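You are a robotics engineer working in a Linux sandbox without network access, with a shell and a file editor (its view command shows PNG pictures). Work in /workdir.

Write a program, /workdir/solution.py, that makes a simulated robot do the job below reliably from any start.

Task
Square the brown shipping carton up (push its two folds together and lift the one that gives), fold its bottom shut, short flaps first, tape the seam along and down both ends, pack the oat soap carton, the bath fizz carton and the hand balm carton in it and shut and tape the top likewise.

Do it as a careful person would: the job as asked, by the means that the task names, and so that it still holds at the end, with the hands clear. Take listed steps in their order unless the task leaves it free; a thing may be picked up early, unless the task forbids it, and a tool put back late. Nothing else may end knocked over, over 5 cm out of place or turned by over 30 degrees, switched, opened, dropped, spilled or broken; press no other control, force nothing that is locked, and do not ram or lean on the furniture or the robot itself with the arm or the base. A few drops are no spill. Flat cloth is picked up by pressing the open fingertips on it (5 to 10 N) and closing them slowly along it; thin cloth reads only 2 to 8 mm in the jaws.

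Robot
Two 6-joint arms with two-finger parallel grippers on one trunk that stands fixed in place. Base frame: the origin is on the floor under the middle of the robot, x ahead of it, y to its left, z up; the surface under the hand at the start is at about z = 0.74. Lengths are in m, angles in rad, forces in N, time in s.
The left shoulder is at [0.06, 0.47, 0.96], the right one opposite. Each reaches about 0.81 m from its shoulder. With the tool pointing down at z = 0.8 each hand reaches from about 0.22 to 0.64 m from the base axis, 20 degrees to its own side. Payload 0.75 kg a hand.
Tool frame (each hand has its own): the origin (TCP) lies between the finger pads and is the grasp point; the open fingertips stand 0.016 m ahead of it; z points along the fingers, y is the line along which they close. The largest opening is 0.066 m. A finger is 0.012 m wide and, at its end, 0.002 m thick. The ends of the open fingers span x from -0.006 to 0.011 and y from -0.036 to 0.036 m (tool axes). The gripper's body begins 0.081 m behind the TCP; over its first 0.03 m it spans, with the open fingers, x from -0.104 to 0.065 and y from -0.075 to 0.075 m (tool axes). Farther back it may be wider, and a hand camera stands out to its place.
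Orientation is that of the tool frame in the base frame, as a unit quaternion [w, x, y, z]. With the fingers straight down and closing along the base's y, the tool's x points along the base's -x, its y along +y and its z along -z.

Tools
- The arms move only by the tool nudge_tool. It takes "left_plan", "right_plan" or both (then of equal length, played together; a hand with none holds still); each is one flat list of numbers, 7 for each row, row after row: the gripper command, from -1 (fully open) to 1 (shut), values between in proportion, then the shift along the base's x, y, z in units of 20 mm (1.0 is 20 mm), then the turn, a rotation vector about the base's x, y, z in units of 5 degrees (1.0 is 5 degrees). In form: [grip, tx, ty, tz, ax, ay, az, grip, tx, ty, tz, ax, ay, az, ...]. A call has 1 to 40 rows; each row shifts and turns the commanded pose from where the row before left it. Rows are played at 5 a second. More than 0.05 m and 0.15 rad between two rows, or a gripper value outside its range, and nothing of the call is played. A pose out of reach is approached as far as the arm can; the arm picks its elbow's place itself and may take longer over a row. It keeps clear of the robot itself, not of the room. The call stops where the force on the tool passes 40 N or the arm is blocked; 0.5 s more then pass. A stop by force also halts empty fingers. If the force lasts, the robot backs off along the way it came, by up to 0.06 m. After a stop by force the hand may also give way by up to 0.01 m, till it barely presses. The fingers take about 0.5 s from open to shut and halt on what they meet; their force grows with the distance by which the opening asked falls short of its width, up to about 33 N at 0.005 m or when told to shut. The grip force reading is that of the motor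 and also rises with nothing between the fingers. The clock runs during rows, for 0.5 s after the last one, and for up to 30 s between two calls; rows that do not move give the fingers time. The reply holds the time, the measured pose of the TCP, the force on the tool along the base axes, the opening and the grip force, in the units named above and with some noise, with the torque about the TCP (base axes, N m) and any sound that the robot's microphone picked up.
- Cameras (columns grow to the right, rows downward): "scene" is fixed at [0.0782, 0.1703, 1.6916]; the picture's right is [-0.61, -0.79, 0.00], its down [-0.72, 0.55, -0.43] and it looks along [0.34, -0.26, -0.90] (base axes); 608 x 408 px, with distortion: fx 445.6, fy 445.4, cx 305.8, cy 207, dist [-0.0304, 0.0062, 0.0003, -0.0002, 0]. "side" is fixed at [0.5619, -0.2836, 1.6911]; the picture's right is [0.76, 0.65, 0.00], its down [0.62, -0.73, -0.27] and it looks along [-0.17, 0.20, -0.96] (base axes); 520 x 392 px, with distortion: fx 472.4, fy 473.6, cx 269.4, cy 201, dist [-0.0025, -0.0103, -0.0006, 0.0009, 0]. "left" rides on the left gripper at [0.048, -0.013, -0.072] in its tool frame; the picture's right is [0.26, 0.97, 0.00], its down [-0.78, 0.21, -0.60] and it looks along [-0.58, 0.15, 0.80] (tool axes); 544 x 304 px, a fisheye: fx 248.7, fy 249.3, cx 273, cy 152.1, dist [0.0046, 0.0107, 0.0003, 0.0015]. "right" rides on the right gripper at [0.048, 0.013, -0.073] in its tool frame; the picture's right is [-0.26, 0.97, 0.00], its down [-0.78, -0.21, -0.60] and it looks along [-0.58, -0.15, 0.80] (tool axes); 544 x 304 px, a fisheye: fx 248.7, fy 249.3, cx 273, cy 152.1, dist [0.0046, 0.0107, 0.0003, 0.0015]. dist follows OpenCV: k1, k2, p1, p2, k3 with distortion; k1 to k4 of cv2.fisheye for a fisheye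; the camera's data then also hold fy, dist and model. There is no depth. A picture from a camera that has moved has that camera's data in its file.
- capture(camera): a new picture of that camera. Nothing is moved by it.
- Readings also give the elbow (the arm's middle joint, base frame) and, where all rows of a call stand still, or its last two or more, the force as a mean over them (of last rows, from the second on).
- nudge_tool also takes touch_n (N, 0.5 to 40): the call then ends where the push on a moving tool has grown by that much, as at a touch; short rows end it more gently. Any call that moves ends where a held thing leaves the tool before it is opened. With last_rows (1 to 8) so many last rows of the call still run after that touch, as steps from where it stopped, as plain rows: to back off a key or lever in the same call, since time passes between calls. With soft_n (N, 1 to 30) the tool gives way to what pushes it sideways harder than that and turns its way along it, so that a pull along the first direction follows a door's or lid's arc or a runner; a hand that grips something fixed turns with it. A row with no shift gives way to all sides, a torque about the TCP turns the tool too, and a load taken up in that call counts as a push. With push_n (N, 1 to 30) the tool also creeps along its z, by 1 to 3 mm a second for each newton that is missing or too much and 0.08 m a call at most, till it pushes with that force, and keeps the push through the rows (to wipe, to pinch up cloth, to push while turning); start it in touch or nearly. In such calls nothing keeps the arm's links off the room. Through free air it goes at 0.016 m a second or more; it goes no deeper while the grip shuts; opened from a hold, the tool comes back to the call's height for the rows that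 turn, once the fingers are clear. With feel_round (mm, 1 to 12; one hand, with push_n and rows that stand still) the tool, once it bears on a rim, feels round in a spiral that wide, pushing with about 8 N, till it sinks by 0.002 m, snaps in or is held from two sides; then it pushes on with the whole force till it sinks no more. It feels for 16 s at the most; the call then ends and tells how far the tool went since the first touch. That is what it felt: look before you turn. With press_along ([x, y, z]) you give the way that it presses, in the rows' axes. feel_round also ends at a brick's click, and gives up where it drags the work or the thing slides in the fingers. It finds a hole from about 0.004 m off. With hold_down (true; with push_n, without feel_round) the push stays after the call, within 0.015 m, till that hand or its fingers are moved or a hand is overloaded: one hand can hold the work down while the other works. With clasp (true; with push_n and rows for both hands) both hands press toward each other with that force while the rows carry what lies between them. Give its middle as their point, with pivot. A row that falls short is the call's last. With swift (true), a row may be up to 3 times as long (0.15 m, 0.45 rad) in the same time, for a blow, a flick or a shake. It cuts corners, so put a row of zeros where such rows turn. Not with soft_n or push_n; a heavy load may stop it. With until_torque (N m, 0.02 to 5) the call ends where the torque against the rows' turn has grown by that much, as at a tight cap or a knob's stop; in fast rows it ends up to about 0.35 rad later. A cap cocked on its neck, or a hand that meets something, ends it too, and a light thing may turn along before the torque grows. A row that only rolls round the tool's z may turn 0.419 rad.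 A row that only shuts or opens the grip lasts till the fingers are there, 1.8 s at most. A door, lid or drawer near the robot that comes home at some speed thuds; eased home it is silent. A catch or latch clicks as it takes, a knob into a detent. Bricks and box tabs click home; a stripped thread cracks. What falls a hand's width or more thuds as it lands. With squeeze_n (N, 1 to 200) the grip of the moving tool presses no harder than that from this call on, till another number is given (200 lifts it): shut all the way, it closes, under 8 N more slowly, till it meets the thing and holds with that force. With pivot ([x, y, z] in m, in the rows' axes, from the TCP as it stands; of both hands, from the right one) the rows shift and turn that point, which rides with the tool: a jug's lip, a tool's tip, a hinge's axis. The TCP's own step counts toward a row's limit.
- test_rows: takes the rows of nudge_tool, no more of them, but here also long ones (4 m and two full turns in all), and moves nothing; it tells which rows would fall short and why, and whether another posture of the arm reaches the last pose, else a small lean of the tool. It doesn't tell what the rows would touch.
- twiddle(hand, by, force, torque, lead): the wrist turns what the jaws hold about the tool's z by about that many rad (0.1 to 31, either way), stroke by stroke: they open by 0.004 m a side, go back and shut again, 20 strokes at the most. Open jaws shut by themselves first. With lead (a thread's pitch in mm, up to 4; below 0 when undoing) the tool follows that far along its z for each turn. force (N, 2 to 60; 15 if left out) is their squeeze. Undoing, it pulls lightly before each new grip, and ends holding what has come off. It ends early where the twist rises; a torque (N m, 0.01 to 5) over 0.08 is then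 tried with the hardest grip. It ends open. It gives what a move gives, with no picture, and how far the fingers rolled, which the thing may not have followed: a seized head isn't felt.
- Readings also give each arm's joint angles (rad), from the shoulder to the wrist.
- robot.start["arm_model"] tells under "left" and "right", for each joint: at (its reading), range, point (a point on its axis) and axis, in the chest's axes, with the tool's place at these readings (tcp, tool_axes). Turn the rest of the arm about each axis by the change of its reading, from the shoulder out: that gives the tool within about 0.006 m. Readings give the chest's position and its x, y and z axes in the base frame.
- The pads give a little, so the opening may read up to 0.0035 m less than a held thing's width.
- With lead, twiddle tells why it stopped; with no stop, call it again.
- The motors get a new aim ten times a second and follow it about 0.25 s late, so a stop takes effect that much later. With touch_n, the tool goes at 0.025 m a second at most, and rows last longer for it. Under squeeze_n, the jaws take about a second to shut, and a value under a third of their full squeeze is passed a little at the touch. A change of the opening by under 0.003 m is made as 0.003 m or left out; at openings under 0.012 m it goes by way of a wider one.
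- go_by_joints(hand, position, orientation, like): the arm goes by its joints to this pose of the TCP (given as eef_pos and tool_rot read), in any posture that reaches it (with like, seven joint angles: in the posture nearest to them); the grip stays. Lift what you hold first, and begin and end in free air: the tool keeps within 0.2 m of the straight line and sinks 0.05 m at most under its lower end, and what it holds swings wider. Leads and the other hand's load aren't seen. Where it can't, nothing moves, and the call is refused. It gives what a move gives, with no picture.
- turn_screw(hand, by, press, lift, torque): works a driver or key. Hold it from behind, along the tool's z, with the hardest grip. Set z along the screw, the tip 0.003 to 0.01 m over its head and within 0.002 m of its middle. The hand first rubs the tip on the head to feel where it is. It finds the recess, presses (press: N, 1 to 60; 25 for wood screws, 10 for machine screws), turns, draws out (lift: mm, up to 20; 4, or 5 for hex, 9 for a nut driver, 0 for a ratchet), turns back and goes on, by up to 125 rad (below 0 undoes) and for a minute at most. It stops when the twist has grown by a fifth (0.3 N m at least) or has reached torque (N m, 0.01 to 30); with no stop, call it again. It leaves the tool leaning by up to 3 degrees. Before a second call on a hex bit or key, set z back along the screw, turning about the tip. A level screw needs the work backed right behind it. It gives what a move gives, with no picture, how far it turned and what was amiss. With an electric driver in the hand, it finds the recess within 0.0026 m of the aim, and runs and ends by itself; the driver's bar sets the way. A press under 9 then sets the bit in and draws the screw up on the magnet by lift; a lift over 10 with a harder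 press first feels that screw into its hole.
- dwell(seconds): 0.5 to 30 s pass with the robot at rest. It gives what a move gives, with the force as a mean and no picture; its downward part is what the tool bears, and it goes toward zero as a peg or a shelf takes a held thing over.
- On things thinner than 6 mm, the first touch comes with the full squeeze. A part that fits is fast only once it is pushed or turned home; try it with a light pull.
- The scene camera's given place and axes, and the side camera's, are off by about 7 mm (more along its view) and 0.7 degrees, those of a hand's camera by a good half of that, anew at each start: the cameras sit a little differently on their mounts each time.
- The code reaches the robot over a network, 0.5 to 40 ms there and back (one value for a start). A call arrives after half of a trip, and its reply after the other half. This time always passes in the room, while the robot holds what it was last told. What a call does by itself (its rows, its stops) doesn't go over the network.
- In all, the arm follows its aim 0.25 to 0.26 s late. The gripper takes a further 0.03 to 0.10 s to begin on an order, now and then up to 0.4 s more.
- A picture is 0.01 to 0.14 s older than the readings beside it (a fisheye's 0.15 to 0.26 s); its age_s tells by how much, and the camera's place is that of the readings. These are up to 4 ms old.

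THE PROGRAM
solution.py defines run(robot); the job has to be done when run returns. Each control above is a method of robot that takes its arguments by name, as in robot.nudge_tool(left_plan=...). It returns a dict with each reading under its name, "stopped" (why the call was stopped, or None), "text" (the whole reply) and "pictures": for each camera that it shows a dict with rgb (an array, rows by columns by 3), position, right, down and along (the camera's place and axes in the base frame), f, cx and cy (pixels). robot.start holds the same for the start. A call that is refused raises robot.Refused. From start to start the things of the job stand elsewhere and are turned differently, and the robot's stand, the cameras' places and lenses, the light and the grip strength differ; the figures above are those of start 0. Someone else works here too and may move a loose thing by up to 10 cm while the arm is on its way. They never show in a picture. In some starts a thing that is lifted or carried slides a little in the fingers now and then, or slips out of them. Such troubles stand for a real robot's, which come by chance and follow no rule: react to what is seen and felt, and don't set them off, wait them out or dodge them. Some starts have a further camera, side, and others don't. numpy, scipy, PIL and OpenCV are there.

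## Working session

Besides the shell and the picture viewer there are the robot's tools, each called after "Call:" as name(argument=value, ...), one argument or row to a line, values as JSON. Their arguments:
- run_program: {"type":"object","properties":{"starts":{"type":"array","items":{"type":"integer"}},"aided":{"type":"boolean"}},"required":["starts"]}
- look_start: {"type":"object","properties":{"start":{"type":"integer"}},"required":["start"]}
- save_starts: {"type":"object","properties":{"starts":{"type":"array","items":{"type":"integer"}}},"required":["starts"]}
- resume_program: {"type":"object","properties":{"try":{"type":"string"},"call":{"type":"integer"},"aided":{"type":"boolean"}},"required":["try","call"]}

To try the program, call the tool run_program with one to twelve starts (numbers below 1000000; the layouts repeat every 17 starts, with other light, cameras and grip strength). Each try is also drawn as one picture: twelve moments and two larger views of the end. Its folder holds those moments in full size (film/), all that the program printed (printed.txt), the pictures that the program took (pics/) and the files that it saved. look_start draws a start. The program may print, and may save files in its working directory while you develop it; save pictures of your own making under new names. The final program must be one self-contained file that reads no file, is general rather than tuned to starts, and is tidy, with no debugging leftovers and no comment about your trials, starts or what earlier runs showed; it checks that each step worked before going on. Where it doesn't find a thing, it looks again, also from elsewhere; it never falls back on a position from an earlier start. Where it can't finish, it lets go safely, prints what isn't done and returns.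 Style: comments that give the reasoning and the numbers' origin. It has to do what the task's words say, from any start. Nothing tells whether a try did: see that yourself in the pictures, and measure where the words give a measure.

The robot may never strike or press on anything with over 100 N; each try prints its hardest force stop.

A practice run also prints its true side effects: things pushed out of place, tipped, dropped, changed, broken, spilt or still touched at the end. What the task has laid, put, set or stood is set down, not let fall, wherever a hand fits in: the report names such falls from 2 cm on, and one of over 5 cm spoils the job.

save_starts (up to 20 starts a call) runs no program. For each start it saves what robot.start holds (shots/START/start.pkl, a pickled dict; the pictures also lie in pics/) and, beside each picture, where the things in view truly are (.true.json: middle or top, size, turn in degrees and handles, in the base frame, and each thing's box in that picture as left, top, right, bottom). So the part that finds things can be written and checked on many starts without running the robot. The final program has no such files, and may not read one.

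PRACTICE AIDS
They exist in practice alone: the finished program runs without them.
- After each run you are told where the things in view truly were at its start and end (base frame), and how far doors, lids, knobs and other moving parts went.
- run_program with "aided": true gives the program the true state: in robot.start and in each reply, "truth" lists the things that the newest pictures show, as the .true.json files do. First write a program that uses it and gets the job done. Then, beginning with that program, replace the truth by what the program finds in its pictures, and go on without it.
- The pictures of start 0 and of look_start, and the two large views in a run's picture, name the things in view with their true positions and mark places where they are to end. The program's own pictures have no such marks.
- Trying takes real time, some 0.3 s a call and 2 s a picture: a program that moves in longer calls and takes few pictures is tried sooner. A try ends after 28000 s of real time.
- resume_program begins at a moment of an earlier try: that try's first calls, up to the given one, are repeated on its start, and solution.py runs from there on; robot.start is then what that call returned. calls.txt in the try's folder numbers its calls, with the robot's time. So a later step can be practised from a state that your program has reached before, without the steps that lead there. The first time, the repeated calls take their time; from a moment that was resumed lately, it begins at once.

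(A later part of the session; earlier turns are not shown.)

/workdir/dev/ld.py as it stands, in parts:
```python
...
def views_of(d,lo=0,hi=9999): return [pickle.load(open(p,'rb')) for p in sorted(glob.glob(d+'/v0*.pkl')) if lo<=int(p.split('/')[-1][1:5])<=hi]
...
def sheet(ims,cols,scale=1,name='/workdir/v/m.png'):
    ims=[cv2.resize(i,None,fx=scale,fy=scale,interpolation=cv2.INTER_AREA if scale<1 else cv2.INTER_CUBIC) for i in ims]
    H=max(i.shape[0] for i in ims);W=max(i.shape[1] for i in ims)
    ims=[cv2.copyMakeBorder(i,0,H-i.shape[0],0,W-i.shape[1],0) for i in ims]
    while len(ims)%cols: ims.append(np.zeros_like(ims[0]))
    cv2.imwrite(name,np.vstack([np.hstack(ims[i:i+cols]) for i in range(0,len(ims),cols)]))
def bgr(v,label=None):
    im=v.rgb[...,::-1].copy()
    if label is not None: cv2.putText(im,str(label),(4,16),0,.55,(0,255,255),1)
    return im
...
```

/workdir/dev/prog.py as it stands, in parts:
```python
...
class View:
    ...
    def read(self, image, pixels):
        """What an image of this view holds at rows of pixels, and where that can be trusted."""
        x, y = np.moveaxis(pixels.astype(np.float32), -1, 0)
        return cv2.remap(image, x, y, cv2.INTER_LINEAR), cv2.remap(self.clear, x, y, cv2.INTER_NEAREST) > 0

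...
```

View /workdir/v/m.png

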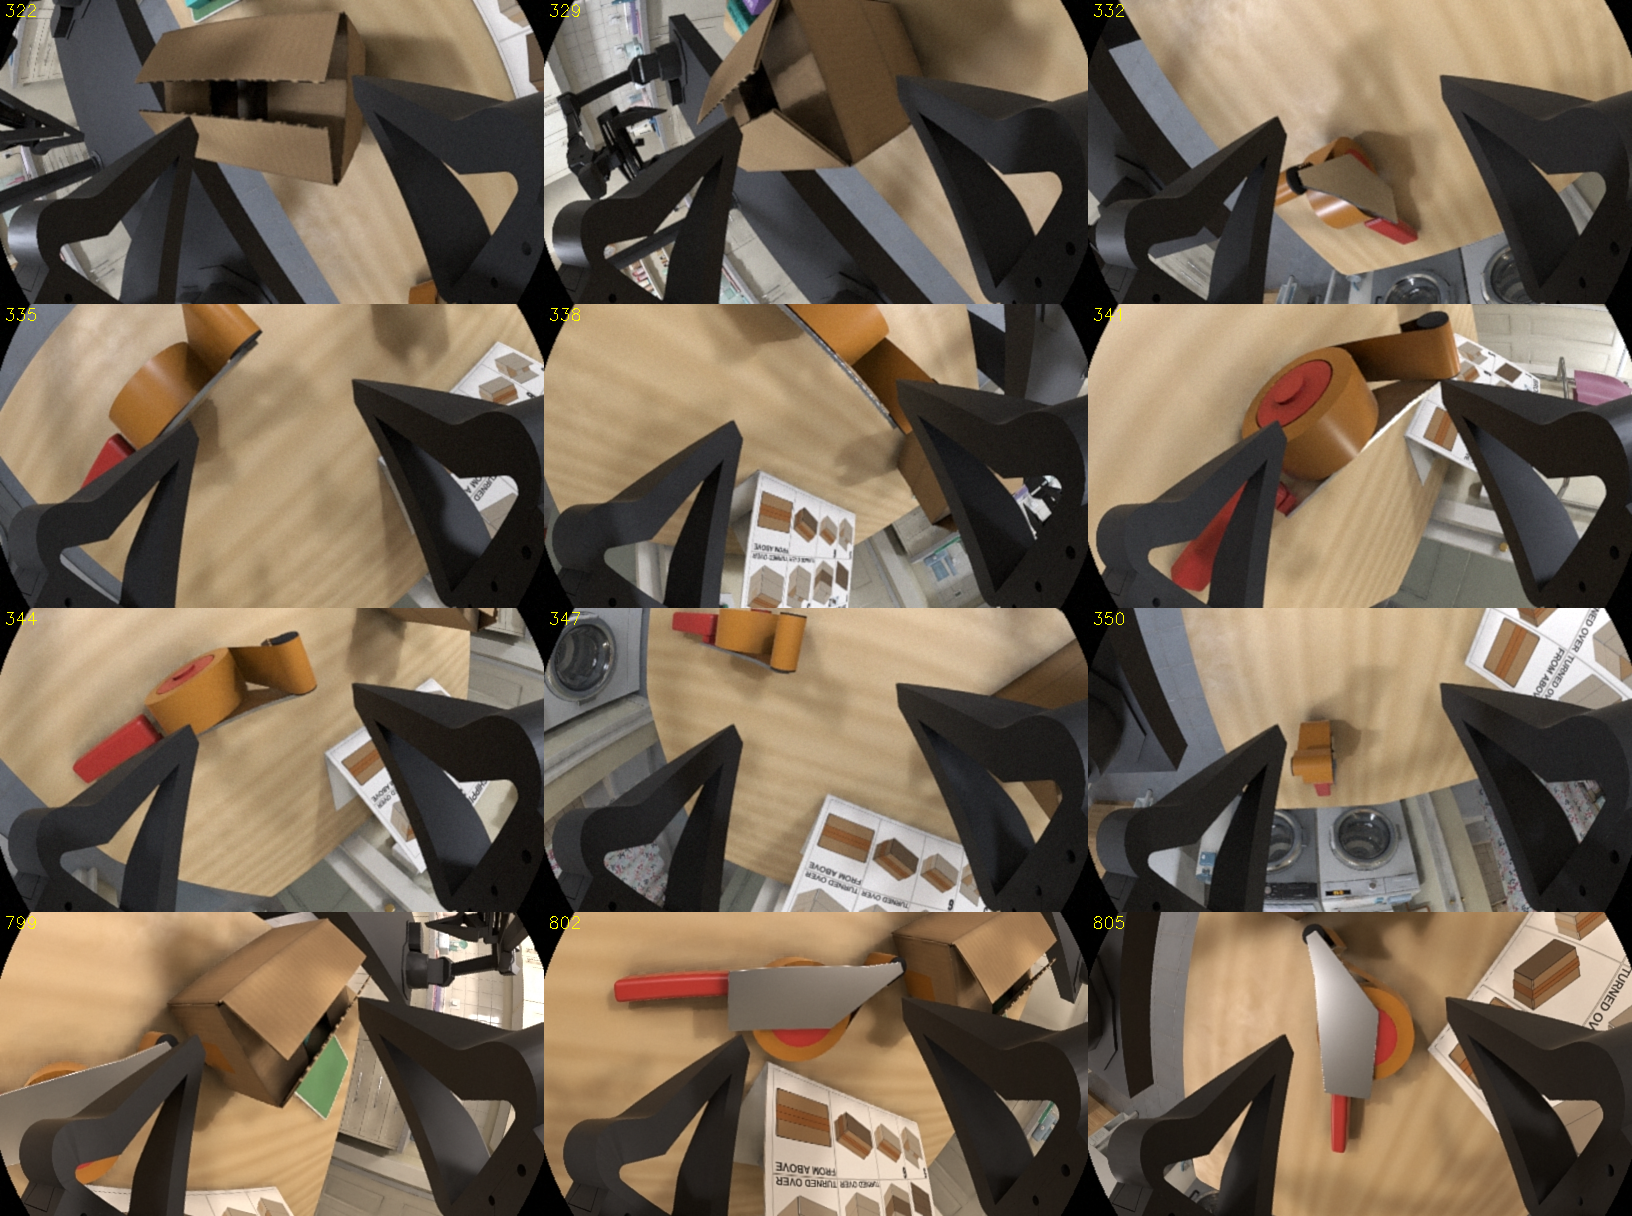

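```bash
cd /workdir && cat src/68_packing.py; cat runs/083_start111/printed.txt | cut -c1-140; grep "peek" runs/083_start111/log.txt | sed 's/.*t[0-9]*   C/C/; s/red .*//; s/bB.*rW[0-9]* //' | cut -c1-200 | sed -n 5,14p
```

```text
# ======================================================================================
# Packing. Only the left hand reaches the goods and only the right one the carton's inside,
# so each pack is handed on by way of a spot on the table.
# ======================================================================================

STAGING = Frame(vec(-0.21, -0.03, 0), Rz(90 * DEG))  # in the carton's frame
GENTLY = 9  # newtons: a hard grip would dent the packs
A_PACK = np.zeros(3), 1.0  # its weight, as a load on the arm

# The hand (187 x 150 mm) is wider than the carton. Its rail goes in along u, and it slants so
# that the bracket stays above the far flap. That leaves room for two packs side by side, with
# the third on top, all clear of the circles that the short flaps will sweep.
# For each pack: the fingertips' last place in the carton's frame, the hand's slant, and how
# far down the fingers hold the pack.
BERTHS = {"oat soap carton": (vec(-0.031, 0.038, 0.039), 25, 0.013),
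          "bath fizz carton": (vec(0.029, 0.038, 0.039), 25, 0.017),
          "hand balm carton": (vec(0.0, 0.016, 0.066), 10, 0.018)}


def at_the_good(arm, name, half, slant, depth=0.02, along=0.0):
    """The way down to a pack, in a frame at its middle. The first aim gives a good view of it."""
    grip = Aim(vec(along, 0, half[2] - depth), slanted(0, slant), min(WIDEST, 2 * half[1] + 0.016))
    return Way(arm, [grip.shifted(grip.R @ vec(0.02, 0, -0.1)), grip.shifted((depth + 0.015) * Z), grip],
               touches=(name,), load=A_PACK)


def at_the_berth(cell, name, half):
    """The right hand's ways to the pack and into the carton.

    It grips the pack so far off its middle that this ends 6 mm short of the far wall. On the
    way down, first the pack keeps off the far flap's edge, then the rail off the short flap's,
    and then the pack off its neighbour.
    """
    (u, v, z), slant, depth = BERTHS[name]
    middle = min(v, HALF_WIDTH - CARD / 2 - 0.006 - half[0])
    shy, aside = min(middle, 0.012), 0.005 * np.sign(u)
    tips = ((u - aside, v - shy, 0.24), (u - aside, v - shy, 0.18), (u - aside, v, 0.15), (u - aside, v, 0.088),
            (u + aside, v, 0.075), (u + aside, v, z), (u, v, z))
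    return (at_the_good(cell.right, name, half, slant, depth, v - middle),
            Way(cell.right, [Aim(vec(*tip), slanted(90, slant)) for tip in tips]))


def packing_needs(cell):
    ways = []
    for name, (_, size) in GOODS.items():
        staged = Frame(STAGING(0, 0, size[2] / 2), STAGING.R)
        fetching, stowing = at_the_berth(cell, name, size / 2)
        ways += [stowing] + [replace(way, aims=[aim.within(staged) for aim in way.aims], touches=("carton", *GOODS))
                             for way in (fetching, replace(at_the_good(cell.left, name, size / 2, 15), swivels=EITHER_WAY))]
    spot = Block(vec(-0.075, -0.035, 0), vec(0.075, 0.035, 0.01), STAGING)
    return Needs(ways, np.vstack([cell.carton.frame.local(cell.carton.outline()), spot.skin()]), on_table(0.37, -0.26, -90 * DEG))


def on_the_board(cell, middle):
    return bool(cell.things["board"][0].distance(middle) < 0.025)


def spot_good(cell, name):
    """Find a pack on the table, near where it was last: with the nearer hand, then with both."""
    near, views = cell.things[name][0].frame.p, []
    arms = sorted(cell.arms, key=lambda arm: length(arm.shoulder - near))
    floor = TABLE + BOARD[2] * on_the_board(cell, near)
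    for reach, lookers in (0.06, arms[:1] * 2), (0.15, arms), (0.25, arms), (0.4, arms):
        for arm in lookers:
            views += cell.look(arm, near, 0.2 + reach / 2, views)
        good = find_good(views, name, near, reach, floor, cell.carton.frame.world(cell.carton.shape()))
        if good:
            cell.things[name] = [good]
            return good
    raise Trouble(f"cannot find the {name}")


def either_end(cell, way, frame):
    """A pack is the same from both ends: the ease of the better one, and the frame turned to it."""
    return max(((min(1, cell.judge(way, site)[0]), site) for site in (frame, Frame(frame.p, frame.R @ Rz(np.pi)))),
               key=lambda choice: choice[0])


def pick_up(cell, name, way, site):
    """Grip a pack and lift it. Returns its frame in the tool's axes."""
    arm, half = way.arm, cell.things[name][0].half
    stance = Stance(cell, site, way)
    stance.site = still_there(View(cell, arm), site, cuboid(2 * half), name)
    stance.move({arm: way.aims[1]}, rest=2)
    cell.trim(arm)
    still_there(View(cell, arm), stance.site, cuboid(2 * half), name)
    stance.move({arm: way.aims[2]}, step=0.005, rest=2, touch_n=A_TOUCH)
    cell.trim(arm)
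    cell.grip(arm, 0, squeeze_n=GENTLY)
    if abs(arm.gap - 2 * half[1]) > 0.006:
        raise Trouble(f"the fingers missed the {name}")
    grip = arm.frame.inverse() @ stance.site
    del cell.things[name]
    arm.cargo, arm.held, arm.put_back = name, Block(-half, half, grip).skin(), partial(set_down, cell, way, stance.site, half, grip)
    cell.move({arm: arm.aim.shifted(0.07 * Z)}, step=0.012)
    return grip


def let_go(cell, arm, half, grip):
    """Open the fingers just enough, and note where that leaves the pack."""
    cell.things[arm.cargo] = [Block(-half, half, arm.frame @ grip)]
    arm.forget_held()
    cell.grip(arm, min(WIDEST, 2 * half[1] + 0.012))


def set_down(cell, way, site, half, grip):
    arm, (_, near, down) = way.arm, (aim.but(gap=0) for aim in way.aims)
    stance = Stance(cell, site, replace(way, aims=[down.shifted(0.07 * Z), near, down]))
    for aim, step in (near, 0.012), (down.shifted(0.001 * Z), 0.006):
        stance.move({arm: aim}, step=step, rest=2)
        cell.trim(arm)
    let_go(cell, arm, half, grip)
    cell.move({arm: arm.aim.shifted(0.08 * Z)}, rest=0)


def staging(cell, name, *frames):
    """The left hand's way with the least slant that reaches a pack at all these frames: the
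    ease, the way, and the frames turned to their better ends."""
    choices = []
    for slant in 0, 15, 25, 35:
        way = at_the_good(cell.left, name, cell.things[name][0].half, slant)
        eases, sites = zip(*(either_end(cell, way, frame) for frame in frames))
        choices.append((min(eases) - slant / 200, way, *sites))
    return max(choices, key=lambda choice: choice[0])


def stage(cell, name):
    """The left hand takes a pack to the staging spot."""
    good, needs = cell.things.pop(name)[0], packing_needs(cell)
    ready = cell.ease(needs, cell.carton.frame) > 0.4  # the pack itself may lie on the spot
    cell.things[name] = [good]
    if not ready:
        bring(cell, needs)
    _, way, source, goal = staging(cell, name, good.frame, cell.carton.frame @ Frame(STAGING(0, 0, good.half[2]), STAGING.R))
    set_down(cell, way, goal, good.half, pick_up(cell, name, way, source))


def draw_out(cell, name, fetching):
    """A pack lies too near to something to be gripped: slide it clear under a fingertip or its back."""
    good, choices = cell.things[name][0], []
    around = cell.blocks(name, "table", *["board"] * on_the_board(cell, good.frame.p))
    for reach, heading in itertools.product((0.04, 0.08, 0.12), np.arange(0, 360, 30) * DEG):
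        step = reach * Rz(heading) @ X
        goal = good.frame @ Frame(step, np.eye(3))
        path = [clearance(good.skin() + part * (goal.p - good.frame.p), around) for part in np.linspace(0, 1, 5)]
        then = max(either_end(cell, fetching, goal)[0], staging(cell, name, goal)[0] - 0.3)
        if min(path[1:]) < min(path[0], 0.005) or then < 0.3:
            continue
        for arm, R in itertools.product(cell.arms, (slanted(0, 10), slanted(0, 44, -90))):
            touch = Aim(good.half * Z - 0.006 * unit(step), R)  # pressed behind its middle, it does not tip over
            aims = [touch.shifted(0.08 * Z), touch.shifted(0.012 * Z), touch.but(push=-5 * Z),
                    touch.but(push=-5 * Z).shifted(step), touch.shifted(step), touch.shifted(step + 0.08 * Z)]
            way = Way(arm, aims, tuple(range(0, 360, 30)), EITHER_WAY, (name,))
            ease, style, _ = cell.judge(way, good.frame, floor=0.1)
            choices += [(min(then, 2 * ease) - 3 * reach, way, goal)] if style else []
    if not choices:
        raise Trouble(f"the {name} is boxed in")
    _, way, goal = max(choices, key=lambda choice: choice[0])
    stance = Stance(cell, good.frame, way)
    stance.move({way.arm: way.aims[1]}, rest=2)
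    cell.trim(way.arm)
    stance.move({way.arm: way.aims[2]}, step=0.004, rest=2)
    cell.bear(way.arm, Z)
    cell.things[name] = [Block(-good.half, good.half, goal)]
    stance.move({way.arm: way.aims[3:]}, step=0.008)


def stow(cell, name, fetching, stowing, site):
    """The right hand takes a pack into the carton."""
    right, half = cell.right, cell.things[name][0].half
    grip = pick_up(cell, name, fetching, site)
    stance = stand_by(cell, stowing)
    cell.trim(right)
    stance.move({right: stowing.aims[1:5]}, step=0.01, rest=2)
    cell.trim(right, only=(stance.site.R @ X, Z))
    stance.move({right: stowing.aims[5:]}, step=0.005, rest=2)
    let_go(cell, right, half, grip)
    stance.move({right: [stowing.aims[k].but(gap=right.aim.gap) for k in (3, 0)]}, step=0.012, rest=0)
    locate(cell, cell.carton)


def lies_inside(cell, name):
    """Whether the pack's colour shows on the carton's floor, seen from straight above."""
    carton = cell.carton
    views = cell.look(cell.right, carton.frame(0, 0, 0.05), 0.3, cone=0.15)
    found = patches(painted(views, GOODS[name][0]), carton.frame.p, 0.12, TABLE + 0.05)
    return any((np.abs(carton.frame.local(patch.mean(0))[:2]) < (HALF_LENGTH, HALF_WIDTH)).all() for patch in found)


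def pack(cell, name):
    """Take a pack one leg further: to the staging spot, into the carton, or off the list."""
    if cell.carton.blocks()[0].distance(cell.things[name][0].frame.p) < 0.05 and lies_inside(cell, name):
        del cell.things[name]
        return cell.packed.append(name)
    good = spot_good(cell, name)
    fetching, stowing = at_the_berth(cell, name, good.half)
    (ease, site), relay = either_end(cell, fetching, good.frame), staging(cell, name, good.frame)[0]
    # Stretched as far as the board, the right arm sags; then the left one had better help.
    handy = ease > (0.6 if relay > 0.3 and on_the_board(cell, good.frame.p) else 0.15)
    if handy and cell.judge(stowing, cell.carton.frame)[0] > 0.15:
        stow(cell, name, fetching, stowing, site)
    elif handy:
        bring(cell, packing_needs(cell))
    elif relay > 0:
        stage(cell, name)
    else:
        draw_out(cell, name, fetching)
[#784 t1109] Trouble while closing its top: the short flaps do not stay down
[#913 t1318] Trouble while closing its top: the tape was not heard to be cut
[#923 t1333] Trouble while closing its top: the tape gun slipped out of the right hand
[#965 t1380] The tape does not cover the seam and both ends.
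[#1080 t1570] Trouble while closing its top: the tape was not heard to be cut
[#1135 t1637] The tape does not cover the seam and both ends.
[#1240 t1820] Trouble while closing its top: the tape was not heard to be cut
[#1295 t1886] The tape does not cover the seam and both ends.
[#1452 t2120] The tape does not cover the seam and both ends.
[#1558 t2302] Trouble while closing its top: the tape was not heard to be cut
stopped at 1559
calls 1559 t 2302 wall 2952
C[0.308, -0.223, 0.866] y-34 t90 bath[0.364, 0.153, 0.768] y149 t0 hand[0.327, 0.082, 0.765] y149 t0 oat [0.419, 0.216, 0.764] y149 t0
C[0.546, -0.191, 0.792] y-88 t90 bath[0.364, 0.153, 0.768] y149 t0 hand[0.327, 0.082, 0.765] y149 t0 oat [0.419, 0.216, 0.764] y149 t0
C[0.418, -0.249, 0.792] y-87 t90 bath[0.364, 0.153, 0.768] y149 t0 hand[0.327, 0.082, 0.765] y149 t0 oat [0.305, -0.046, 0.756] y-178 t0
C[0.419, -0.248, 0.792] y-88 t90 bath[0.364, 0.153, 0.768] y149 t0 hand[0.327, 0.082, 0.765] y149 t0 oat [0.372, -0.229, 0.765] y-177 t12
C[0.419, -0.248, 0.792] y-88 t90 bath[0.364, 0.153, 0.768] y149 t0 hand[0.327, 0.082, 0.765] y149 t0 oat [0.372, -0.229, 0.765] y-177 t12
C[0.419, -0.248, 0.792] y-88 t90 bath[0.306, -0.042, 0.76] y-178 t0 hand[0.327, 0.082, 0.765] y149 t0 oat [0.372, -0.229, 0.765] y-177 t12
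C[0.419, -0.247, 0.792] y-87 t90 bath[0.362, -0.277, 0.77] y-178 t5 hand[0.327, 0.082, 0.765] y149 t0 oat [0.373, -0.223, 0.765] y-178 t12
C[0.419, -0.247, 0.792] y-87 t90 bath[0.362, -0.277, 0.77] y-178 t5 hand[0.327, 0.082, 0.765] y149 t0 oat [0.373, -0.223, 0.765] y-178 t12
C[0.419, -0.247, 0.792] y-87 t90 bath[0.362, -0.277, 0.77] y-178 t5 hand[0.307, -0.042, 0.757] y-178 t0 oat [0.373, -0.223, 0.765] y-178 t12
C[0.419, -0.247, 0.792] y-87 t90 bath[0.362, -0.277, 0.768] y-179 t11 hand[0.343, -0.251, 0.801] y-178 t11 oat [0.372, -0.222, 0.765] y-179 t11
```

```bash
cd /workdir && grep "peek" runs/083_start111/log.txt | sed 's/ ca peek.*t[0-9]*   C/ C/; s/red .*//' | cut -c1-230 | sed -n 14,22p; W=170 ./sf 083_start111 690 784 | grep -v "carry\|slide" | head -70; cd runs/083_start111; python3 -c "
import cv2,numpy as np,glob,pickle
f=sorted(glob.glob('s0*.png')); print(f)
"
```

```text
#670 C[0.419, -0.247, 0.792] y-87 t90 bB90 bT1 bW90 fB90 fT0 lB92 lT-0 lW90 rB92 rT0 rW90 bath[0.362, -0.277, 0.768] y-179 t11 hand[0.343, -0.251, 0.801] y-178 t11 oat [0.372, -0.222, 0.765] y-179 t11
#674 C[0.419, -0.247, 0.792] y-87 t90 bB90 bT1 bW90 fB90 fT0 lB92 lT-0 lW90 rB92 rT0 rW90 bath[0.362, -0.277, 0.768] y-179 t11 hand[0.343, -0.251, 0.801] y-178 t11 oat [0.372, -0.222, 0.765] y-179 t11
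#785 C[0.433, -0.093, 0.792] y-36 t90 bB90 bT1 bW90 fT0 lB90 lT100 lW90 rB90 rT99 rW90 bath[0.422, -0.157, 0.766] y-126 t7 cart[0.692, -0.198, 0.873] y-106 t0 hand[0.392, -0.157, 0.801] y-124 t7 oat [0.385, -0.115, 0.762] y-127 t6
#799 C[0.433, -0.093, 0.792] y-36 t90 bB90 bT1 bW90 fB90 fT0 lB90 lT100 lW90 rB90 rT99 rW90 bath[0.422, -0.157, 0.766] y-126 t7 hand[0.392, -0.157, 0.801] y-124 t7 oat [0.385, -0.115, 0.762] y-127 t6
#914 C[0.433, -0.092, 0.792] y-36 t90 bB90 bT91 bW90 fB90 fT91 lB90 lT100 lW90 rT99 rW90 bath[0.422, -0.157, 0.766] y-126 t7 hand[0.386, -0.153, 0.8] y-125 t20 oat [0.385, -0.114, 0.762] y-127 t6 
#924 C[0.433, -0.092, 0.792] y-36 t90 bB90 bT91 bW90 rT99 rW90 bath[0.422, -0.157, 0.766] y-126 t7 hand[0.386, -0.153, 0.8] y-125 t20 oat [0.385, -0.114, 0.762] y-127 t6 
#946 C[0.433, -0.092, 0.792] y-36 t90 bT91 bW90 fB90 fT91 lB90 lT100 lW90 rT99 rW90 bath[0.422, -0.157, 0.766] y-126 t7 hand[0.386, -0.153, 0.8] y-125 t20 oat [0.385, -0.114, 0.762] y-127 t6 
#1081 C[0.431, -0.092, 0.792] y-35 t90 bB90 bT91 bW90 fB90 fT91 lB90 lT100 lW90 rT99 rW90 bath[0.42, -0.156, 0.766] y-125 t7 hand[0.384, -0.152, 0.799] y-125 t17 oat [0.383, -0.114, 0.762] y-127 t6 
#1117 C[0.431, -0.092, 0.792] y-35 t90 bB90 bT91 bW90 fB90 fT91 lB90 lT100 lW90 rT99 rW90 bath[0.42, -0.156, 0.766] y-125 t7 hand[0.384, -0.152, 0.799] y-125 t17 oat [0.383, -0.114, 0.762] y-127 t6
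   find upright n2 (0.06,) found 0.70 at [393 -142] -36.9 off [2 3] -2.3 truth [2 5] 0.1 h-1.4 skew 0.2
   confirm upright found 0.70 off [-4.6 -0.5] 1.2 truth [-3 5] 1.3
#709 nu tuck:1750 t999 l[257 -047 879] e[-3 0 1][0 0 0] F[0 0 0] w66 | r[517 -231 873] e[-1 0 -5][0 0 0] F[6 2 0] w65 
#710 nu tuck:1751 t1000 l[263 -047 878] e[2 0 0][0 0 0] F[0 2 0] w66 | r[517 -232 880] e[-2 0 2][0 0 0] F[1 2 -1] w65 
#711 nu tuck:1751 t1001 l[262 -045 876] e[2 2 -3][0 0 0] F[1 -2 0] w66 | r[519 -231 879] e[1 1 1][0 0 0] F[3 2 0] w65 
#712 nu tuck:1753 t1004 l[302 -075 866] e[2 0 1][0 0 0] F[-5 5 3] w65 | r[483 -206 865] e[5 -3 0][0 0 -1] F[8 1 1] w65 
#713 nu tuck:1755 t1006 r[479 -205 864] e[1 -2 -2][0 0 -1] F[8 1 0] w65 
#714 nu tuck:1753 t1008 l[316 -085 831] e[2 0 -0][0 0 0] F[0 2 4] w66 | r[466 -196 834] e[2 -2 3][0 -1 0] F[1 1 5] w66 
#715 nu tuck:1755 t1009 r[466 -195 830] e[1 -2 -1][0 0 0] F[-2 -4 3] w65 
#716 nu tuck:1753 t1012 l[310 -081 797] e[-1 1 -3][1 0 0] F[1 -1 4] w54 | r[468 -198 800] e[0 -2 -1][0 0 0] F[-4 -2 3] w54 
#717 nu tuck:1757 t1014 l[312 -081 794] e[3 1 -1][0 0 -0] F[3 -6 0] w47 | r[468 -193 798] e[-1 4 3][0 0 0] F[-4 -2 2] w44 
#718 nu tuck:1757 t1015 l[311 -080 791] e[0 0 -0][0 0 0] F[1 -1 2] w35 | r[470 -193 797] e[0 0 -0][0 0 0] F[-1 0 -1] w36 stopped in row 4 (right hand): the held thing lef
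#719 nu tuck:1757 t1017 l[309 -082 795] e[0 0 -0][0 0 0] F[0 -1 0] w27 | r[474 -197 797] e[0 0 -0][0 0 0] F[0 0 0] w29 stopped in row 4 (left hand): the held thing left t
#720 nu tuck:1757 t1018 l[309 -083 795] e[2 -3 4][-1 0 0] F[2 -4 -2] w27 | r[476 -196 798] e[4 2 7][0 -1 0] F[-3 0 -1] w29 
#721 nu tuck:1757 t1019 l[307 -083 795] e[0 0 -0][0 0 0] F[-1 1 -1] w22 | r[478 -199 799] e[0 0 -0][0 0 0] F[-2 -1 -2] w22 stopped in row 3 (left hand): the held thing le
#722 nu tuck:1757 t1020 l[307 -083 795] e[0 0 -0][0 0 0] F[0 1 0] w21 | r[478 -199 799] e[0 0 -0][0 0 0] F[-1 0 -2] w22 stopped in row 1 (right hand): the held thing left
#723 nu tuck:1758 t1022 l[314 -088 810] e[4 -5 9][-1 0 0] F[0 -1 0] w54 | r[472 -193 808] e[4 3 8][1 -1 0] F[2 2 0] w54 
#724 nu tuck:1759 t1026 l[252 -043 948] e[3 -5 10][-1 0 0] F[1 -4 0] w66 | r[535 -239 950] e[5 1 12][0 -1 0] F[-4 -2 0] w64 
   find upright n2 (0.06,) found 0.60 at [392 -142] -35.9 off [4 -1] -0.3 truth [2 5] 0.1 h-0.8 skew -0.8 flaps [83 89 0 0] 0.4s
   confirm upright found 0.67 off [-0.8 1.1] 0.8 truth [1 6] 0.8
#737 nu tuck:1750 t1037 l[261 -048 876] e[-1 2 -2][0 0 0] F[-1 2 0] w66 | r[521 -231 877] e[0 1 -1][0 0 -0] F[2 0 0] w64 
#738 nu tuck:1751 t1038 l[263 -051 879] e[0 -1 1][0 0 0] F[-1 3 -1] w66 
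#739 nu tuck:1753 t1042 l[310 -075 866] e[7 3 0][0 0 1] F[-1 3 0] w66 | r[474 -196 859] e[-8 8 -6][0 1 1] F[4 2 0] w64 
#740 nu tuck:1755 t1043 l[302 -079 866] e[0 -1 0][0 0 -0] F[-1 3 1] w66 | r[481 -206 863] e[0 -2 -3][0 1 0] F[0 0 -2] w64 
#741 nu tuck:1753 t1046 l[308 -091 828] e[-8 -3 -3][0 1 -1] F[-1 2 1] w66 | r[474 -202 833] e[6 -8 2][0 -1 -1] F[1 1 2] w64 
#742 nu tuck:1755 t1047 l[318 -086 828] e[2 1 -4][0 0 0] F[0 -1 0] w66 | r[466 -195 830] e[-2 0 -1][0 0 0] F[-2 0 -1] w64 
#743 nu tuck:1753 t1049 l[311 -084 801] e[-2 1 0][1 0 0] F[1 -1 3] w55 | r[475 -203 803] e[4 -6 3][0 0 -1] F[-4 -2 3] w54 
#744 nu tuck:1755 t1050 r[473 -199 800] e[2 -3 0][0 0 -0] F[-3 -1 3] w54 
#745 nu tuck:1757 t1052 l[312 -085 798] e[1 -1 2][0 0 -0] F[1 -6 0] w46 | r[470 -191 799] e[-2 7 4][0 0 1] F[-3 -1 1] w46 
#746 nu tuck:1757 t1054 l[310 -086 797] e[0 0 -0][0 0 0] F[-1 0 -2] w31 | r[476 -195 797] e[0 0 -0][0 0 0] F[-1 0 -0] w31 stopped in row 4 (left hand): the held thing lef
#747 nu tuck:1757 t1055 l[308 -089 799] e[0 0 -0][0 0 0] F[0 1 0] w23 | r[480 -203 798] e[0 0 -0][0 0 0] F[-1 -1 -2] w22 stopped in row 4 (right hand): the held thing lef
#748 nu tuck:1757 t1056 l[308 -088 799] e[-3 -4 7][-1 0 -0] F[-1 2 -3] w23 | r[481 -203 798] e[8 -5 6][0 -1 -1] F[3 -1 -3] w22 
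#749 nu tuck:1757 t1058 l[306 -089 799] e[-4 -5 8][-1 0 0] F[-1 -2 -3] w18 | r[483 -204 798] e[10 -6 7][0 -1 0] F[0 -2 0] w17 
#750 nu tuck:1758 t1059 l[315 -091 809] e[2 -6 9][-1 -1 0] F[0 -1 -1] w54 | r[475 -192 808] e[4 5 7][1 -1 0] F[3 2 0] w55 
#751 nu tuck:1759 t1064 l[253 -047 947] e[2 -6 9][-1 -1 0] F[1 -4 0] w66 | r[539 -240 951] e[6 0 13][1 -1 0] F[-6 -3 0] w66 
   find upright n2 (0.06,) found 0.62 at [392 -146] -34.7 off [3 -4] 0.5 truth [0 6] 0.3 h-2.3 skew 0.2 flaps [80 101 0 0] 0.4s
   confirm upright found 0.63 off [-0.8 -0.7] 0.5 truth [0 5] 0.8
#764 nu tuck:1750 t1075 l[259 -057 879] e[0 0 1][0 0 0] F[0 0 1] w66 | r[522 -237 876] e[1 -1 -2][0 0 0] F[6 2 0] w66 
#765 nu tuck:1751 t1076 r[522 -236 876] e[0 0 -2][0 0 0] F[3 2 -1] w66 
#766 nu tuck:1751 t1077 r[521 -234 878] e[0 2 -1][0 0 0] F[5 2 0] w66 
#767 nu tuck:1753 t1080 l[308 -082 864] e[8 3 -1][0 0 1] F[-1 4 0] w66 | r[473 -198 862] e[-8 10 -4][0 1 1] F[5 2 0] w66 
#768 nu tuck:1755 t1082 l[300 -087 866] e[0 -2 1][0 0 0] F[0 1 0] w66 | r[482 -210 865] e[1 -2 -1][0 0 0] F[1 1 -1] w66 
#769 nu tuck:1753 t1084 l[304 -096 827] e[-10 -1 -4][0 1 0] F[-1 4 0] w66 | r[473 -206 836] e[6 -8 5][0 -1 -1] F[1 0 1] w66 
#770 nu tuck:1755 t1086 l[315 -095 832] e[1 -1 1][0 0 0] F[-3 4 1] w66 | r[467 -199 831] e[0 -1 0][0 0 0] F[-3 -1 1] w66 
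#771 nu tuck:1753 t1089 l[307 -092 801] e[-3 -1 0][0 0 0] F[0 1 2] w53 | r[476 -207 802] e[5 -6 1][0 0 -1] F[-5 -1 2] w54 
#772 nu tuck:1755 t1090 r[474 -202 801] e[3 -1 0][0 0 -0] F[-1 0 2] w54 
#773 nu tuck:1757 t1091 l[309 -093 798] e[1 -2 2][0 0 -0] F[2 -4 -1] w46 | r[471 -196 800] e[-2 6 4][1 0 0] F[-4 -2 2] w46 
#774 nu tuck:1757 t1093 l[304 -095 797] e[0 0 -0][0 0 0] F[-1 1 -2] w27 | r[474 -204 795] e[0 0 -0][0 0 0] F[-1 0 -2] w28 stopped in row 4 (left hand): the held thing lef
#775 nu tuck:1757 t1095 l[302 -096 796] e[0 0 -0][0 0 0] F[-1 0 2] w15 | r[481 -210 799] e[0 0 -0][0 0 0] F[-2 -1 2] w18 stopped in row 5 (left hand): the held thing left
#776 nu tuck:1757 t1097 l[305 -094 795] e[-5 -3 3][0 0 0] F[-2 2 -1] w16 | r[483 -210 796] e[12 -9 4][0 -2 -1] F[3 -2 -2] w16 
#777 nu tuck:1758 t1099 l[314 -095 809] e[3 -3 8][-1 -1 0] F[1 -1 -1] w54 | r[470 -197 805] e[0 3 4][0 0 0] F[1 0 -1] w54 
#778 nu tuck:1759 t1103 l[250 -056 947] e[2 -7 8][-1 -1 0] F[1 -3 0] w64 | r[538 -243 950] e[5 1 11][1 -2 0] F[-5 -2 -1] w64 
   find upright n2 (0.06,) found 0.60 at [392 -151] -34.9 off [4 -3] -0.8 truth [2 6] 1.1 h-1.8 skew -0.6 flaps [85 77 0 0] 0.4s
PRINT Trouble while closing its top: the short flaps do not stay down
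['s0069.png', 's0121.png', 's0173.png', 's0360.png', 's0368.png', 's0431.png', 's0481.png', 's0527.png', 's0531.png', 's0558.png', 's0598.png', 's0602.png', 's0630.png', 's0670.png', 's0674.png', 's0785.png', 's0799.png', 's0914.png', 's0924.png', 's0946.png']
```

```bash
cd /workdir && W=150 ./sf 083_start111 845 913 | sed 's/nu //; s/ t[0-9]* / /' | head -75; cd dev; cat > a.py <<'E'
exec(open('/workdir/dev/ld.py').read())
d='/workdir/runs/083_start111'
V=views_of(d,724,725+60)
V=[v for v in V if v.n in range(725,735) or v.n in range(752,760) or v.n in range(779,785)]
V2=views_of(d,946,965)
sheet([bgr(v,v.n) for v in V[:6]+V2[:6]],3,1)
E
python3 a.py
```

```text
   there tape [0.5 1.0 0.6] 0.2
#849 fetch_gun:1859 r[379 -590 790] e[0 -1 -1][0 0 -0] F[0 0 1] w52 
#850 fetch_gun:1861 r[379 -589 751] e[0 0 0][0 0 -0] F[1 -1 1] w52 
#851 fetch_gun:1863 r[378 -588 750] e[-2 1 -1][0 0 0] F[3 -1 5] w22 
#852 fetch_gun:1869 r[389 -588 894] e[-4 1 -6][0 1 0] F[0 0 -6] w22 
#853 fetch_gun:1870 r[390 -588 896] e[-3 0 -4][0 1 0] F[0 -1 -5] w22 
   grip [47.8 2.4 0.8 3.7]
DID fetch_gun
   grip [48.8 -0.1 0.7 0.9]
#862 run_tape:1951 l[365 -123 850] e[8 5 4][0 0 1] F[3 0 28] w66 | r[545 -240 974] e[0 0 -4][0 0 0] F[4 1 -5] w22 
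#863 run_tape:1952 r[544 -239 978] e[0 1 1][0 0 -0] F[4 1 -4] w22 
#864 lead:1935 r[516 -218 983] e[-4 3 2][0 0 1] F[7 0 -4] w23  heard: rip
#865 bear:503 r[513 -216 983] e[-6 5 2][0 0 1] F[8 -1 -5] w23 
#866 lead:1935 r[511 -213 1.034] e[-6 12 8][1 -1 0] F[3 -2 -3] w23  heard: rip, rip
#867 lead:1935 r[519 -218 1.057] e[-10 15 10][1 0 0] F[-3 -1 -6] w22 
#868 lead:1935 r[495 -202 1.049] e[-8 10 2][1 0 0] F[4 2 -4] w22 
#869 lead:1938 r[505 -214 1.054] e[3 -2 6][0 0 -1] F[-4 -1 -5] w22 
#870 lead:1935 l[365 -123 851] e[7 5 5][1 0 1] F[2 1 14] w66 
#871 lead:1935 r[504 -214 1.040] e[0 -6 -3][-1 1 0] F[0 -1 3] w22 
#872 bear:503 r[508 -213 1.039] e[5 -3 -4][0 0 -1] F[2 -1 9] w22 
#873 bear:503 r[508 -213 1.039] e[6 -2 -4][0 0 -1] F[1 -2 8] w22 
#874 lead:1935 r[464 -181 1.038] e[0 2 -5][0 1 0] F[3 2 5] w22 
#875 bear:503 r[464 -181 1.038] e[0 2 -5][1 0 0] F[2 1 6] w22 
#876 lead:1935 l[359 -126 882] e[2 2 -4][1 0 0] F[1 -2 -1] w66 
#877 lead:1935 l[454 -045 907] e[2 3 3][0 0 0] F[-4 2 -1] w50 
#878 lead:1935 r[388 -128 1.037] e[-2 2 -5][1 1 0] F[3 1 5] w22  heard: snap
#879 bear:503 r[388 -128 1.037] e[-2 2 -5][1 1 0] F[2 1 6] w22 
#880 lead:1935 l[422 -115 853] e[-2 -3 6][0 0 0] F[0 0 21] w50 
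#881 bear:503 l[421 -113 853] e[-3 0 6][1 0 -0] F[-1 2 13] w50 
#882 lead:1935 r[261 -038 1.019] e[4 -3 -5][0 0 1] F[0 -1 5] w22 
#883 lead:1935 r[213 -006 969] e[2 -4 -9][0 0 1] F[1 -3 2] w22 
#884 bear:503 r[213 -005 968] e[3 -3 -10][0 0 1] F[0 0 3] w22 
#885 bear:503 r[213 -004 967] e[3 -2 -11][0 0 1] F[0 0 3] w22 
#886 lead:1935 r[200 003 965] e[2 -6 -13][0 0 0] F[1 -2 2] w22 
#887 lead:1938 r[197 007 965] e[-1 -2 -14][0 0 0] F[2 -3 2] w22 
#888 lead:1935 r[176 021 957] e[-3 2 -9][1 0 0] F[1 -4 -4] w22 
#889 lead:1935 l[420 -113 853] e[-4 0 6][0 0 -0] F[0 0 26] w50 
#890 lead:1935 r[180 020 948] e[0 -1 -10][1 0 0] F[-1 0 -4] w22 
#891 lead:1935 r[194 011 942] e[4 -6 -13][0 0 -1] F[-3 6 -6] w23 
#892 bear:503 r[197 008 941] e[7 -9 -14][0 -1 -1] F[-4 6 -5] w24 
#893 lead:1935 r[200 007 913] e[8 -10 -11][0 0 -2] F[-3 2 -3] w24 
#894 lead:1935 r[212 -002 923] e[10 -10 -14][0 0 -1] F[-2 4 -4] w24 
#895 lead:1935 r[215 -006 930] e[8 -9 -12][-1 -1 -1] F[-2 6 -4] w24 
#896 lead:1935 r[220 -008 937] e[8 -7 -12][-1 -1 0] F[-3 6 -4] w24 
#897 lead:1935 r[224 -012 943] e[5 -6 -12][0 -1 0] F[-2 6 -4] w24 
#898 lead:1935 r[230 -016 950] e[4 -4 -11][0 -1 0] F[-4 5 -3] w24 
#899 lead:1935 r[235 -021 956] e[3 -2 -10][0 -1 0] F[-4 6 -2] w24 
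#900 lead:1935 r[241 -025 962] e[2 0 -9][0 -1 0] F[-4 7 -2] w24 
#901 lead:1935 r[247 -029 967] e[1 0 -8][0 -1 0] F[-4 5 -1] w24 
#902 lead:1935 r[254 -033 972] e[1 3 -7][1 -1 0] F[-5 6 0] w24 
#903 lead:1935 r[213 -005 939] e[8 -12 -12][0 0 -2] F[-1 -2 -3] w24 
#904 lead:1935 r[218 -007 941] e[8 -11 -15][0 0 -1] F[-1 3 -5] w24 
#905 lead:1935 r[223 -011 947] e[8 -10 -15][0 -1 -1] F[-2 4 -6] w24 
#906 lead:1935 r[228 -016 953] e[8 -10 -14][-1 -1 -1] F[-3 4 -5] w24 
#907 lead:1935 r[235 -019 960] e[8 -8 -12][0 -1 -1] F[-2 5 -4] w24 
#908 lead:1935 r[241 -024 966] e[8 -8 -11][-1 -1 -1] F[-3 5 -4] w24 
#909 lead:1935 r[248 -028 972] e[8 -5 -10][0 -1 0] F[-2 4 -2] w24 
#910 lead:1935 r[254 -032 976] e[7 -4 -10][0 -1 -1] F[-3 5 -3] w24 
#911 lead:1935 r[260 -037 980] e[6 -3 -10][0 -1 0] F[-4 4 -2] w24 
#912 lead:1935 r[232 -018 1.069] e[4 -3 -11][0 0 0] F[0 0 -6] w23 
#913 lead:1935 l[420 -114 893] e[-3 -1 -3][1 0 0] F[0 -2 -1] w50 
PRINT Trouble while closing its top: the tape was not heard to be cut
```

View /workdir/v/m.png

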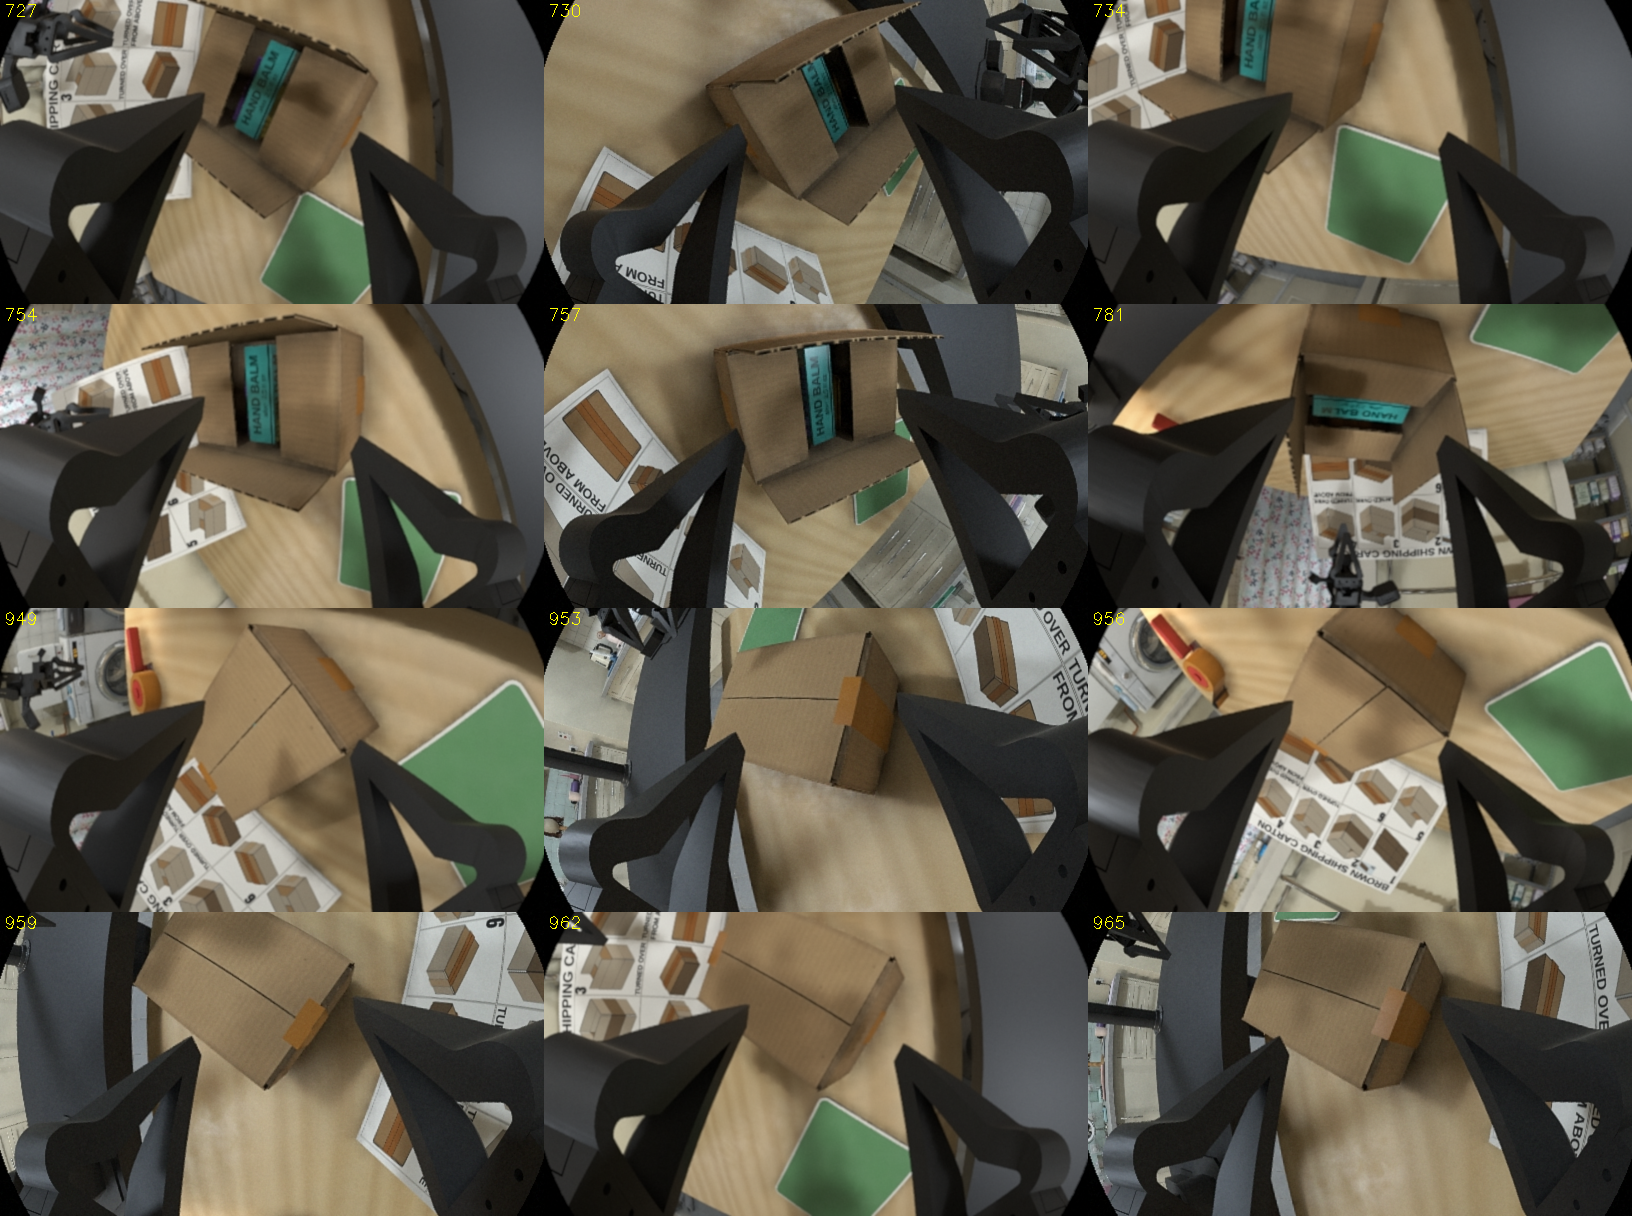

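```bash
cd /workdir && cat dev/tp.py | head -40; for s in 111; do grep -n "snap" runs/083_start$s/log.txt | cut -c1-150; done; W=150 ./sf 083_start111 1018 1046 | sed 's/nu //; s/ t[0-9]* / /' | grep -v fetch; W=150 ./sf 083_start111 1180 1206 | sed 's/nu //; s/ t[0-9]* / /' | grep -v fetch
```

```text
"""tp.py run [starts]: every taping stroke, in the mouth's frame"""
from ld import *
import re
for d in rundirs(sys.argv[1]):
    s=d.split('start')[-1]
    if sys.argv[2:] and s not in sys.argv[2:]: continue
    L=open(d+'/log.txt').read().split('\n'); 
    for k,l in enumerate(L):
        if l.startswith('DID fetch_gun'):
            n0=int(L[k+1].split()[1]); c=load(d,str(n0)); M=c.carton.mouth
            j=next((j for j in range(k+1,len(L)) if L[j].startswith(('DID run_tape','PRINT Trouble'))),len(L)-1)
            nxt=next((x for x in L[j:] if x.startswith(('PRINT The tape','STEP turning','STEP putting','DID fold','PRINT The carton'))),'')
            grips=[x.split('grip')[1] for x in L[k-2:j] if x.startswith('   grip')]
            print(s,n0,c.carton.posture[:3],fs(c.carton.frame),'skew',f(c.carton.skew/DEG),*grips,'| prints',sum(x.startswith('PRINT') for x in L[k:j+1]),'->',nxt[:22])
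352:#321 nu lead:1935 t464 r[0.179 -0.020 1.011] e[4 -2 -9][0 -1 -0] F[-4 6 -2] w23  heard: snap
990:#878 nu lead:1935 t1250 r[0.388 -0.128 1.037] e[-2 2 -5][1 1 -0] F[3 1 5] w22  heard: snap
1185:#1047 nu lead:1935 t1504 r[0.389 -0.132 1.038] e[-2 1 -4][1 1 -0] F[3 2 4] w22  heard: snap
1365:#1205 nu lead:1935 t1752 r[0.385 -0.130 1.037] e[-3 1 -5][0 1 -0] F[2 1 4] w22  heard: snap
1564:#1382 nu lead:1935 t2027 r[0.246 -0.038 1.018] e[4 -3 -2][-0 -0 1] F[-2 -1 4] w22  heard: snap, rip
1575:#1393 nu lead:1935 t2047 r[0.181 0.007 0.911] e[4 -5 -13][1 0 -1] F[-4 3 -3] w23  heard: snap, rip, snap, rip
1577:#1395 nu lead:1935 t2050 r[0.200 -0.006 0.929] e[5 -8 -13][0 -0 -1] F[-2 6 -6] w23  heard: snap
1722:#1525 nu lead:1935 t2236 r[0.380 -0.124 1.037] e[-5 0 -4][0 1 -0] F[2 2 4] w22  heard: snap
   there tape [0.4 0.5 0.6] 0.0
   grip [47.6 2.4 0.8 3.4]
   grip [49.0 0.8 0.6 1.5]
#1032 run_tape:1951 l[362 -128 851] e[4 4 5][0 0 0] F[1 2 26] w66 | r[547 -240 974] e[0 0 -2][0 0 0] F[4 1 -4] w22 
#1033 run_tape:1952 r[546 -241 977] e[1 1 0][0 0 -0] F[5 2 -4] w22 
#1034 lead:1935 r[517 -221 981] e[-4 3 1][0 0 1] F[7 -2 -5] w23  heard: rip
#1035 bear:503 r[514 -218 982] e[-8 6 1][1 0 1] F[7 -1 -4] w23 
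#1036 lead:1935 r[512 -215 1.032] e[-9 11 7][1 0 1] F[4 -2 -4] w23  heard: rip
#1037 lead:1935 r[520 -221 1.054] e[-11 14 8][2 1 -1] F[-3 -1 -4] w22 
#1038 lead:1935 r[497 -204 1.047] e[-8 10 1][1 1 0] F[4 1 -4] w22 
#1039 lead:1938 r[507 -213 1.051] e[3 1 4][1 0 0] F[-4 -2 -5] w22 
#1040 lead:1935 l[362 -128 851] e[4 4 5][0 0 0] F[-1 4 14] w66 
#1041 lead:1935 r[506 -216 1.040] e[0 -5 -2][0 1 0] F[0 -1 4] w22 
#1042 bear:503 r[508 -216 1.039] e[3 -3 -3][1 0 -1] F[1 0 7] w22 
#1043 bear:503 r[508 -216 1.039] e[3 -3 -3][1 0 -1] F[1 0 8] w22 
#1044 lead:1935 r[466 -185 1.038] e[-1 0 -3][1 1 0] F[4 1 4] w22 
#1045 lead:1935 l[358 -129 881] e[0 2 -5][1 0 0] F[0 -1 -1] w66 
#1046 lead:1935 l[454 -047 906] e[3 3 2][0 -1 0] F[-3 3 0] w50 
   grip [47.5 2.3 0.9 4.1]
   grip [48.0 0.4 0.8 1.8]
#1190 run_tape:1951 l[362 -127 850] e[7 4 4][0 0 0] F[4 -2 25] w66 | r[545 -237 974] e[-1 1 -3][0 0 0] F[4 1 -5] w22 
#1191 run_tape:1952 r[545 -238 978] e[1 1 1][0 0 0] F[4 0 -4] w22 
#1192 lead:1935 r[516 -219 981] e[-3 2 0][0 0 1] F[7 -1 -4] w23  heard: rip
#1193 bear:503 r[512 -216 982] e[-7 5 1][0 0 1] F[7 -1 -4] w23 
#1194 lead:1935 r[512 -214 1.033] e[-8 10 7][1 0 1] F[2 -2 -4] w23  heard: rip
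#1195 lead:1935 r[519 -219 1.056] e[-11 13 10][1 0 0] F[-2 -1 -5] w22  heard: rip
#1196 lead:1935 r[496 -203 1.048] e[-8 8 2][0 1 0] F[4 2 -4] w22 
#1197 lead:1938 r[503 -212 1.051] e[1 -2 4][0 0 -1] F[-4 -1 -6] w22 
#1198 lead:1935 l[362 -127 851] e[6 4 4][0 0 1] F[1 -2 11] w66 
#1199 lead:1935 r[503 -213 1.040] e[-2 -5 -3][0 1 0] F[-1 0 4] w22 
#1200 bear:503 r[506 -213 1.039] e[2 -3 -3][0 1 -1] F[1 0 8] w22 
#1201 bear:503 r[506 -214 1.039] e[2 -2 -3][1 0 -1] F[1 -2 8] w22 
#1202 lead:1935 r[463 -183 1.038] e[0 0 -4][0 0 0] F[3 1 5] w22 
#1203 lead:1935 l[353 -132 882] e[-2 -1 -4][1 0 0] F[0 0 -2] w66 
#1204 lead:1935 l[451 -045 906] e[3 4 2][0 0 0] F[-2 2 0] w49 
#1205 lead:1935 r[385 -130 1.037] e[-3 1 -5][0 1 0] F[2 1 4] w22  heard: snap
#1206 bear:503 r[386 -130 1.037] e[-3 2 -5][1 1 -1] F[2 2 5] w22 
```

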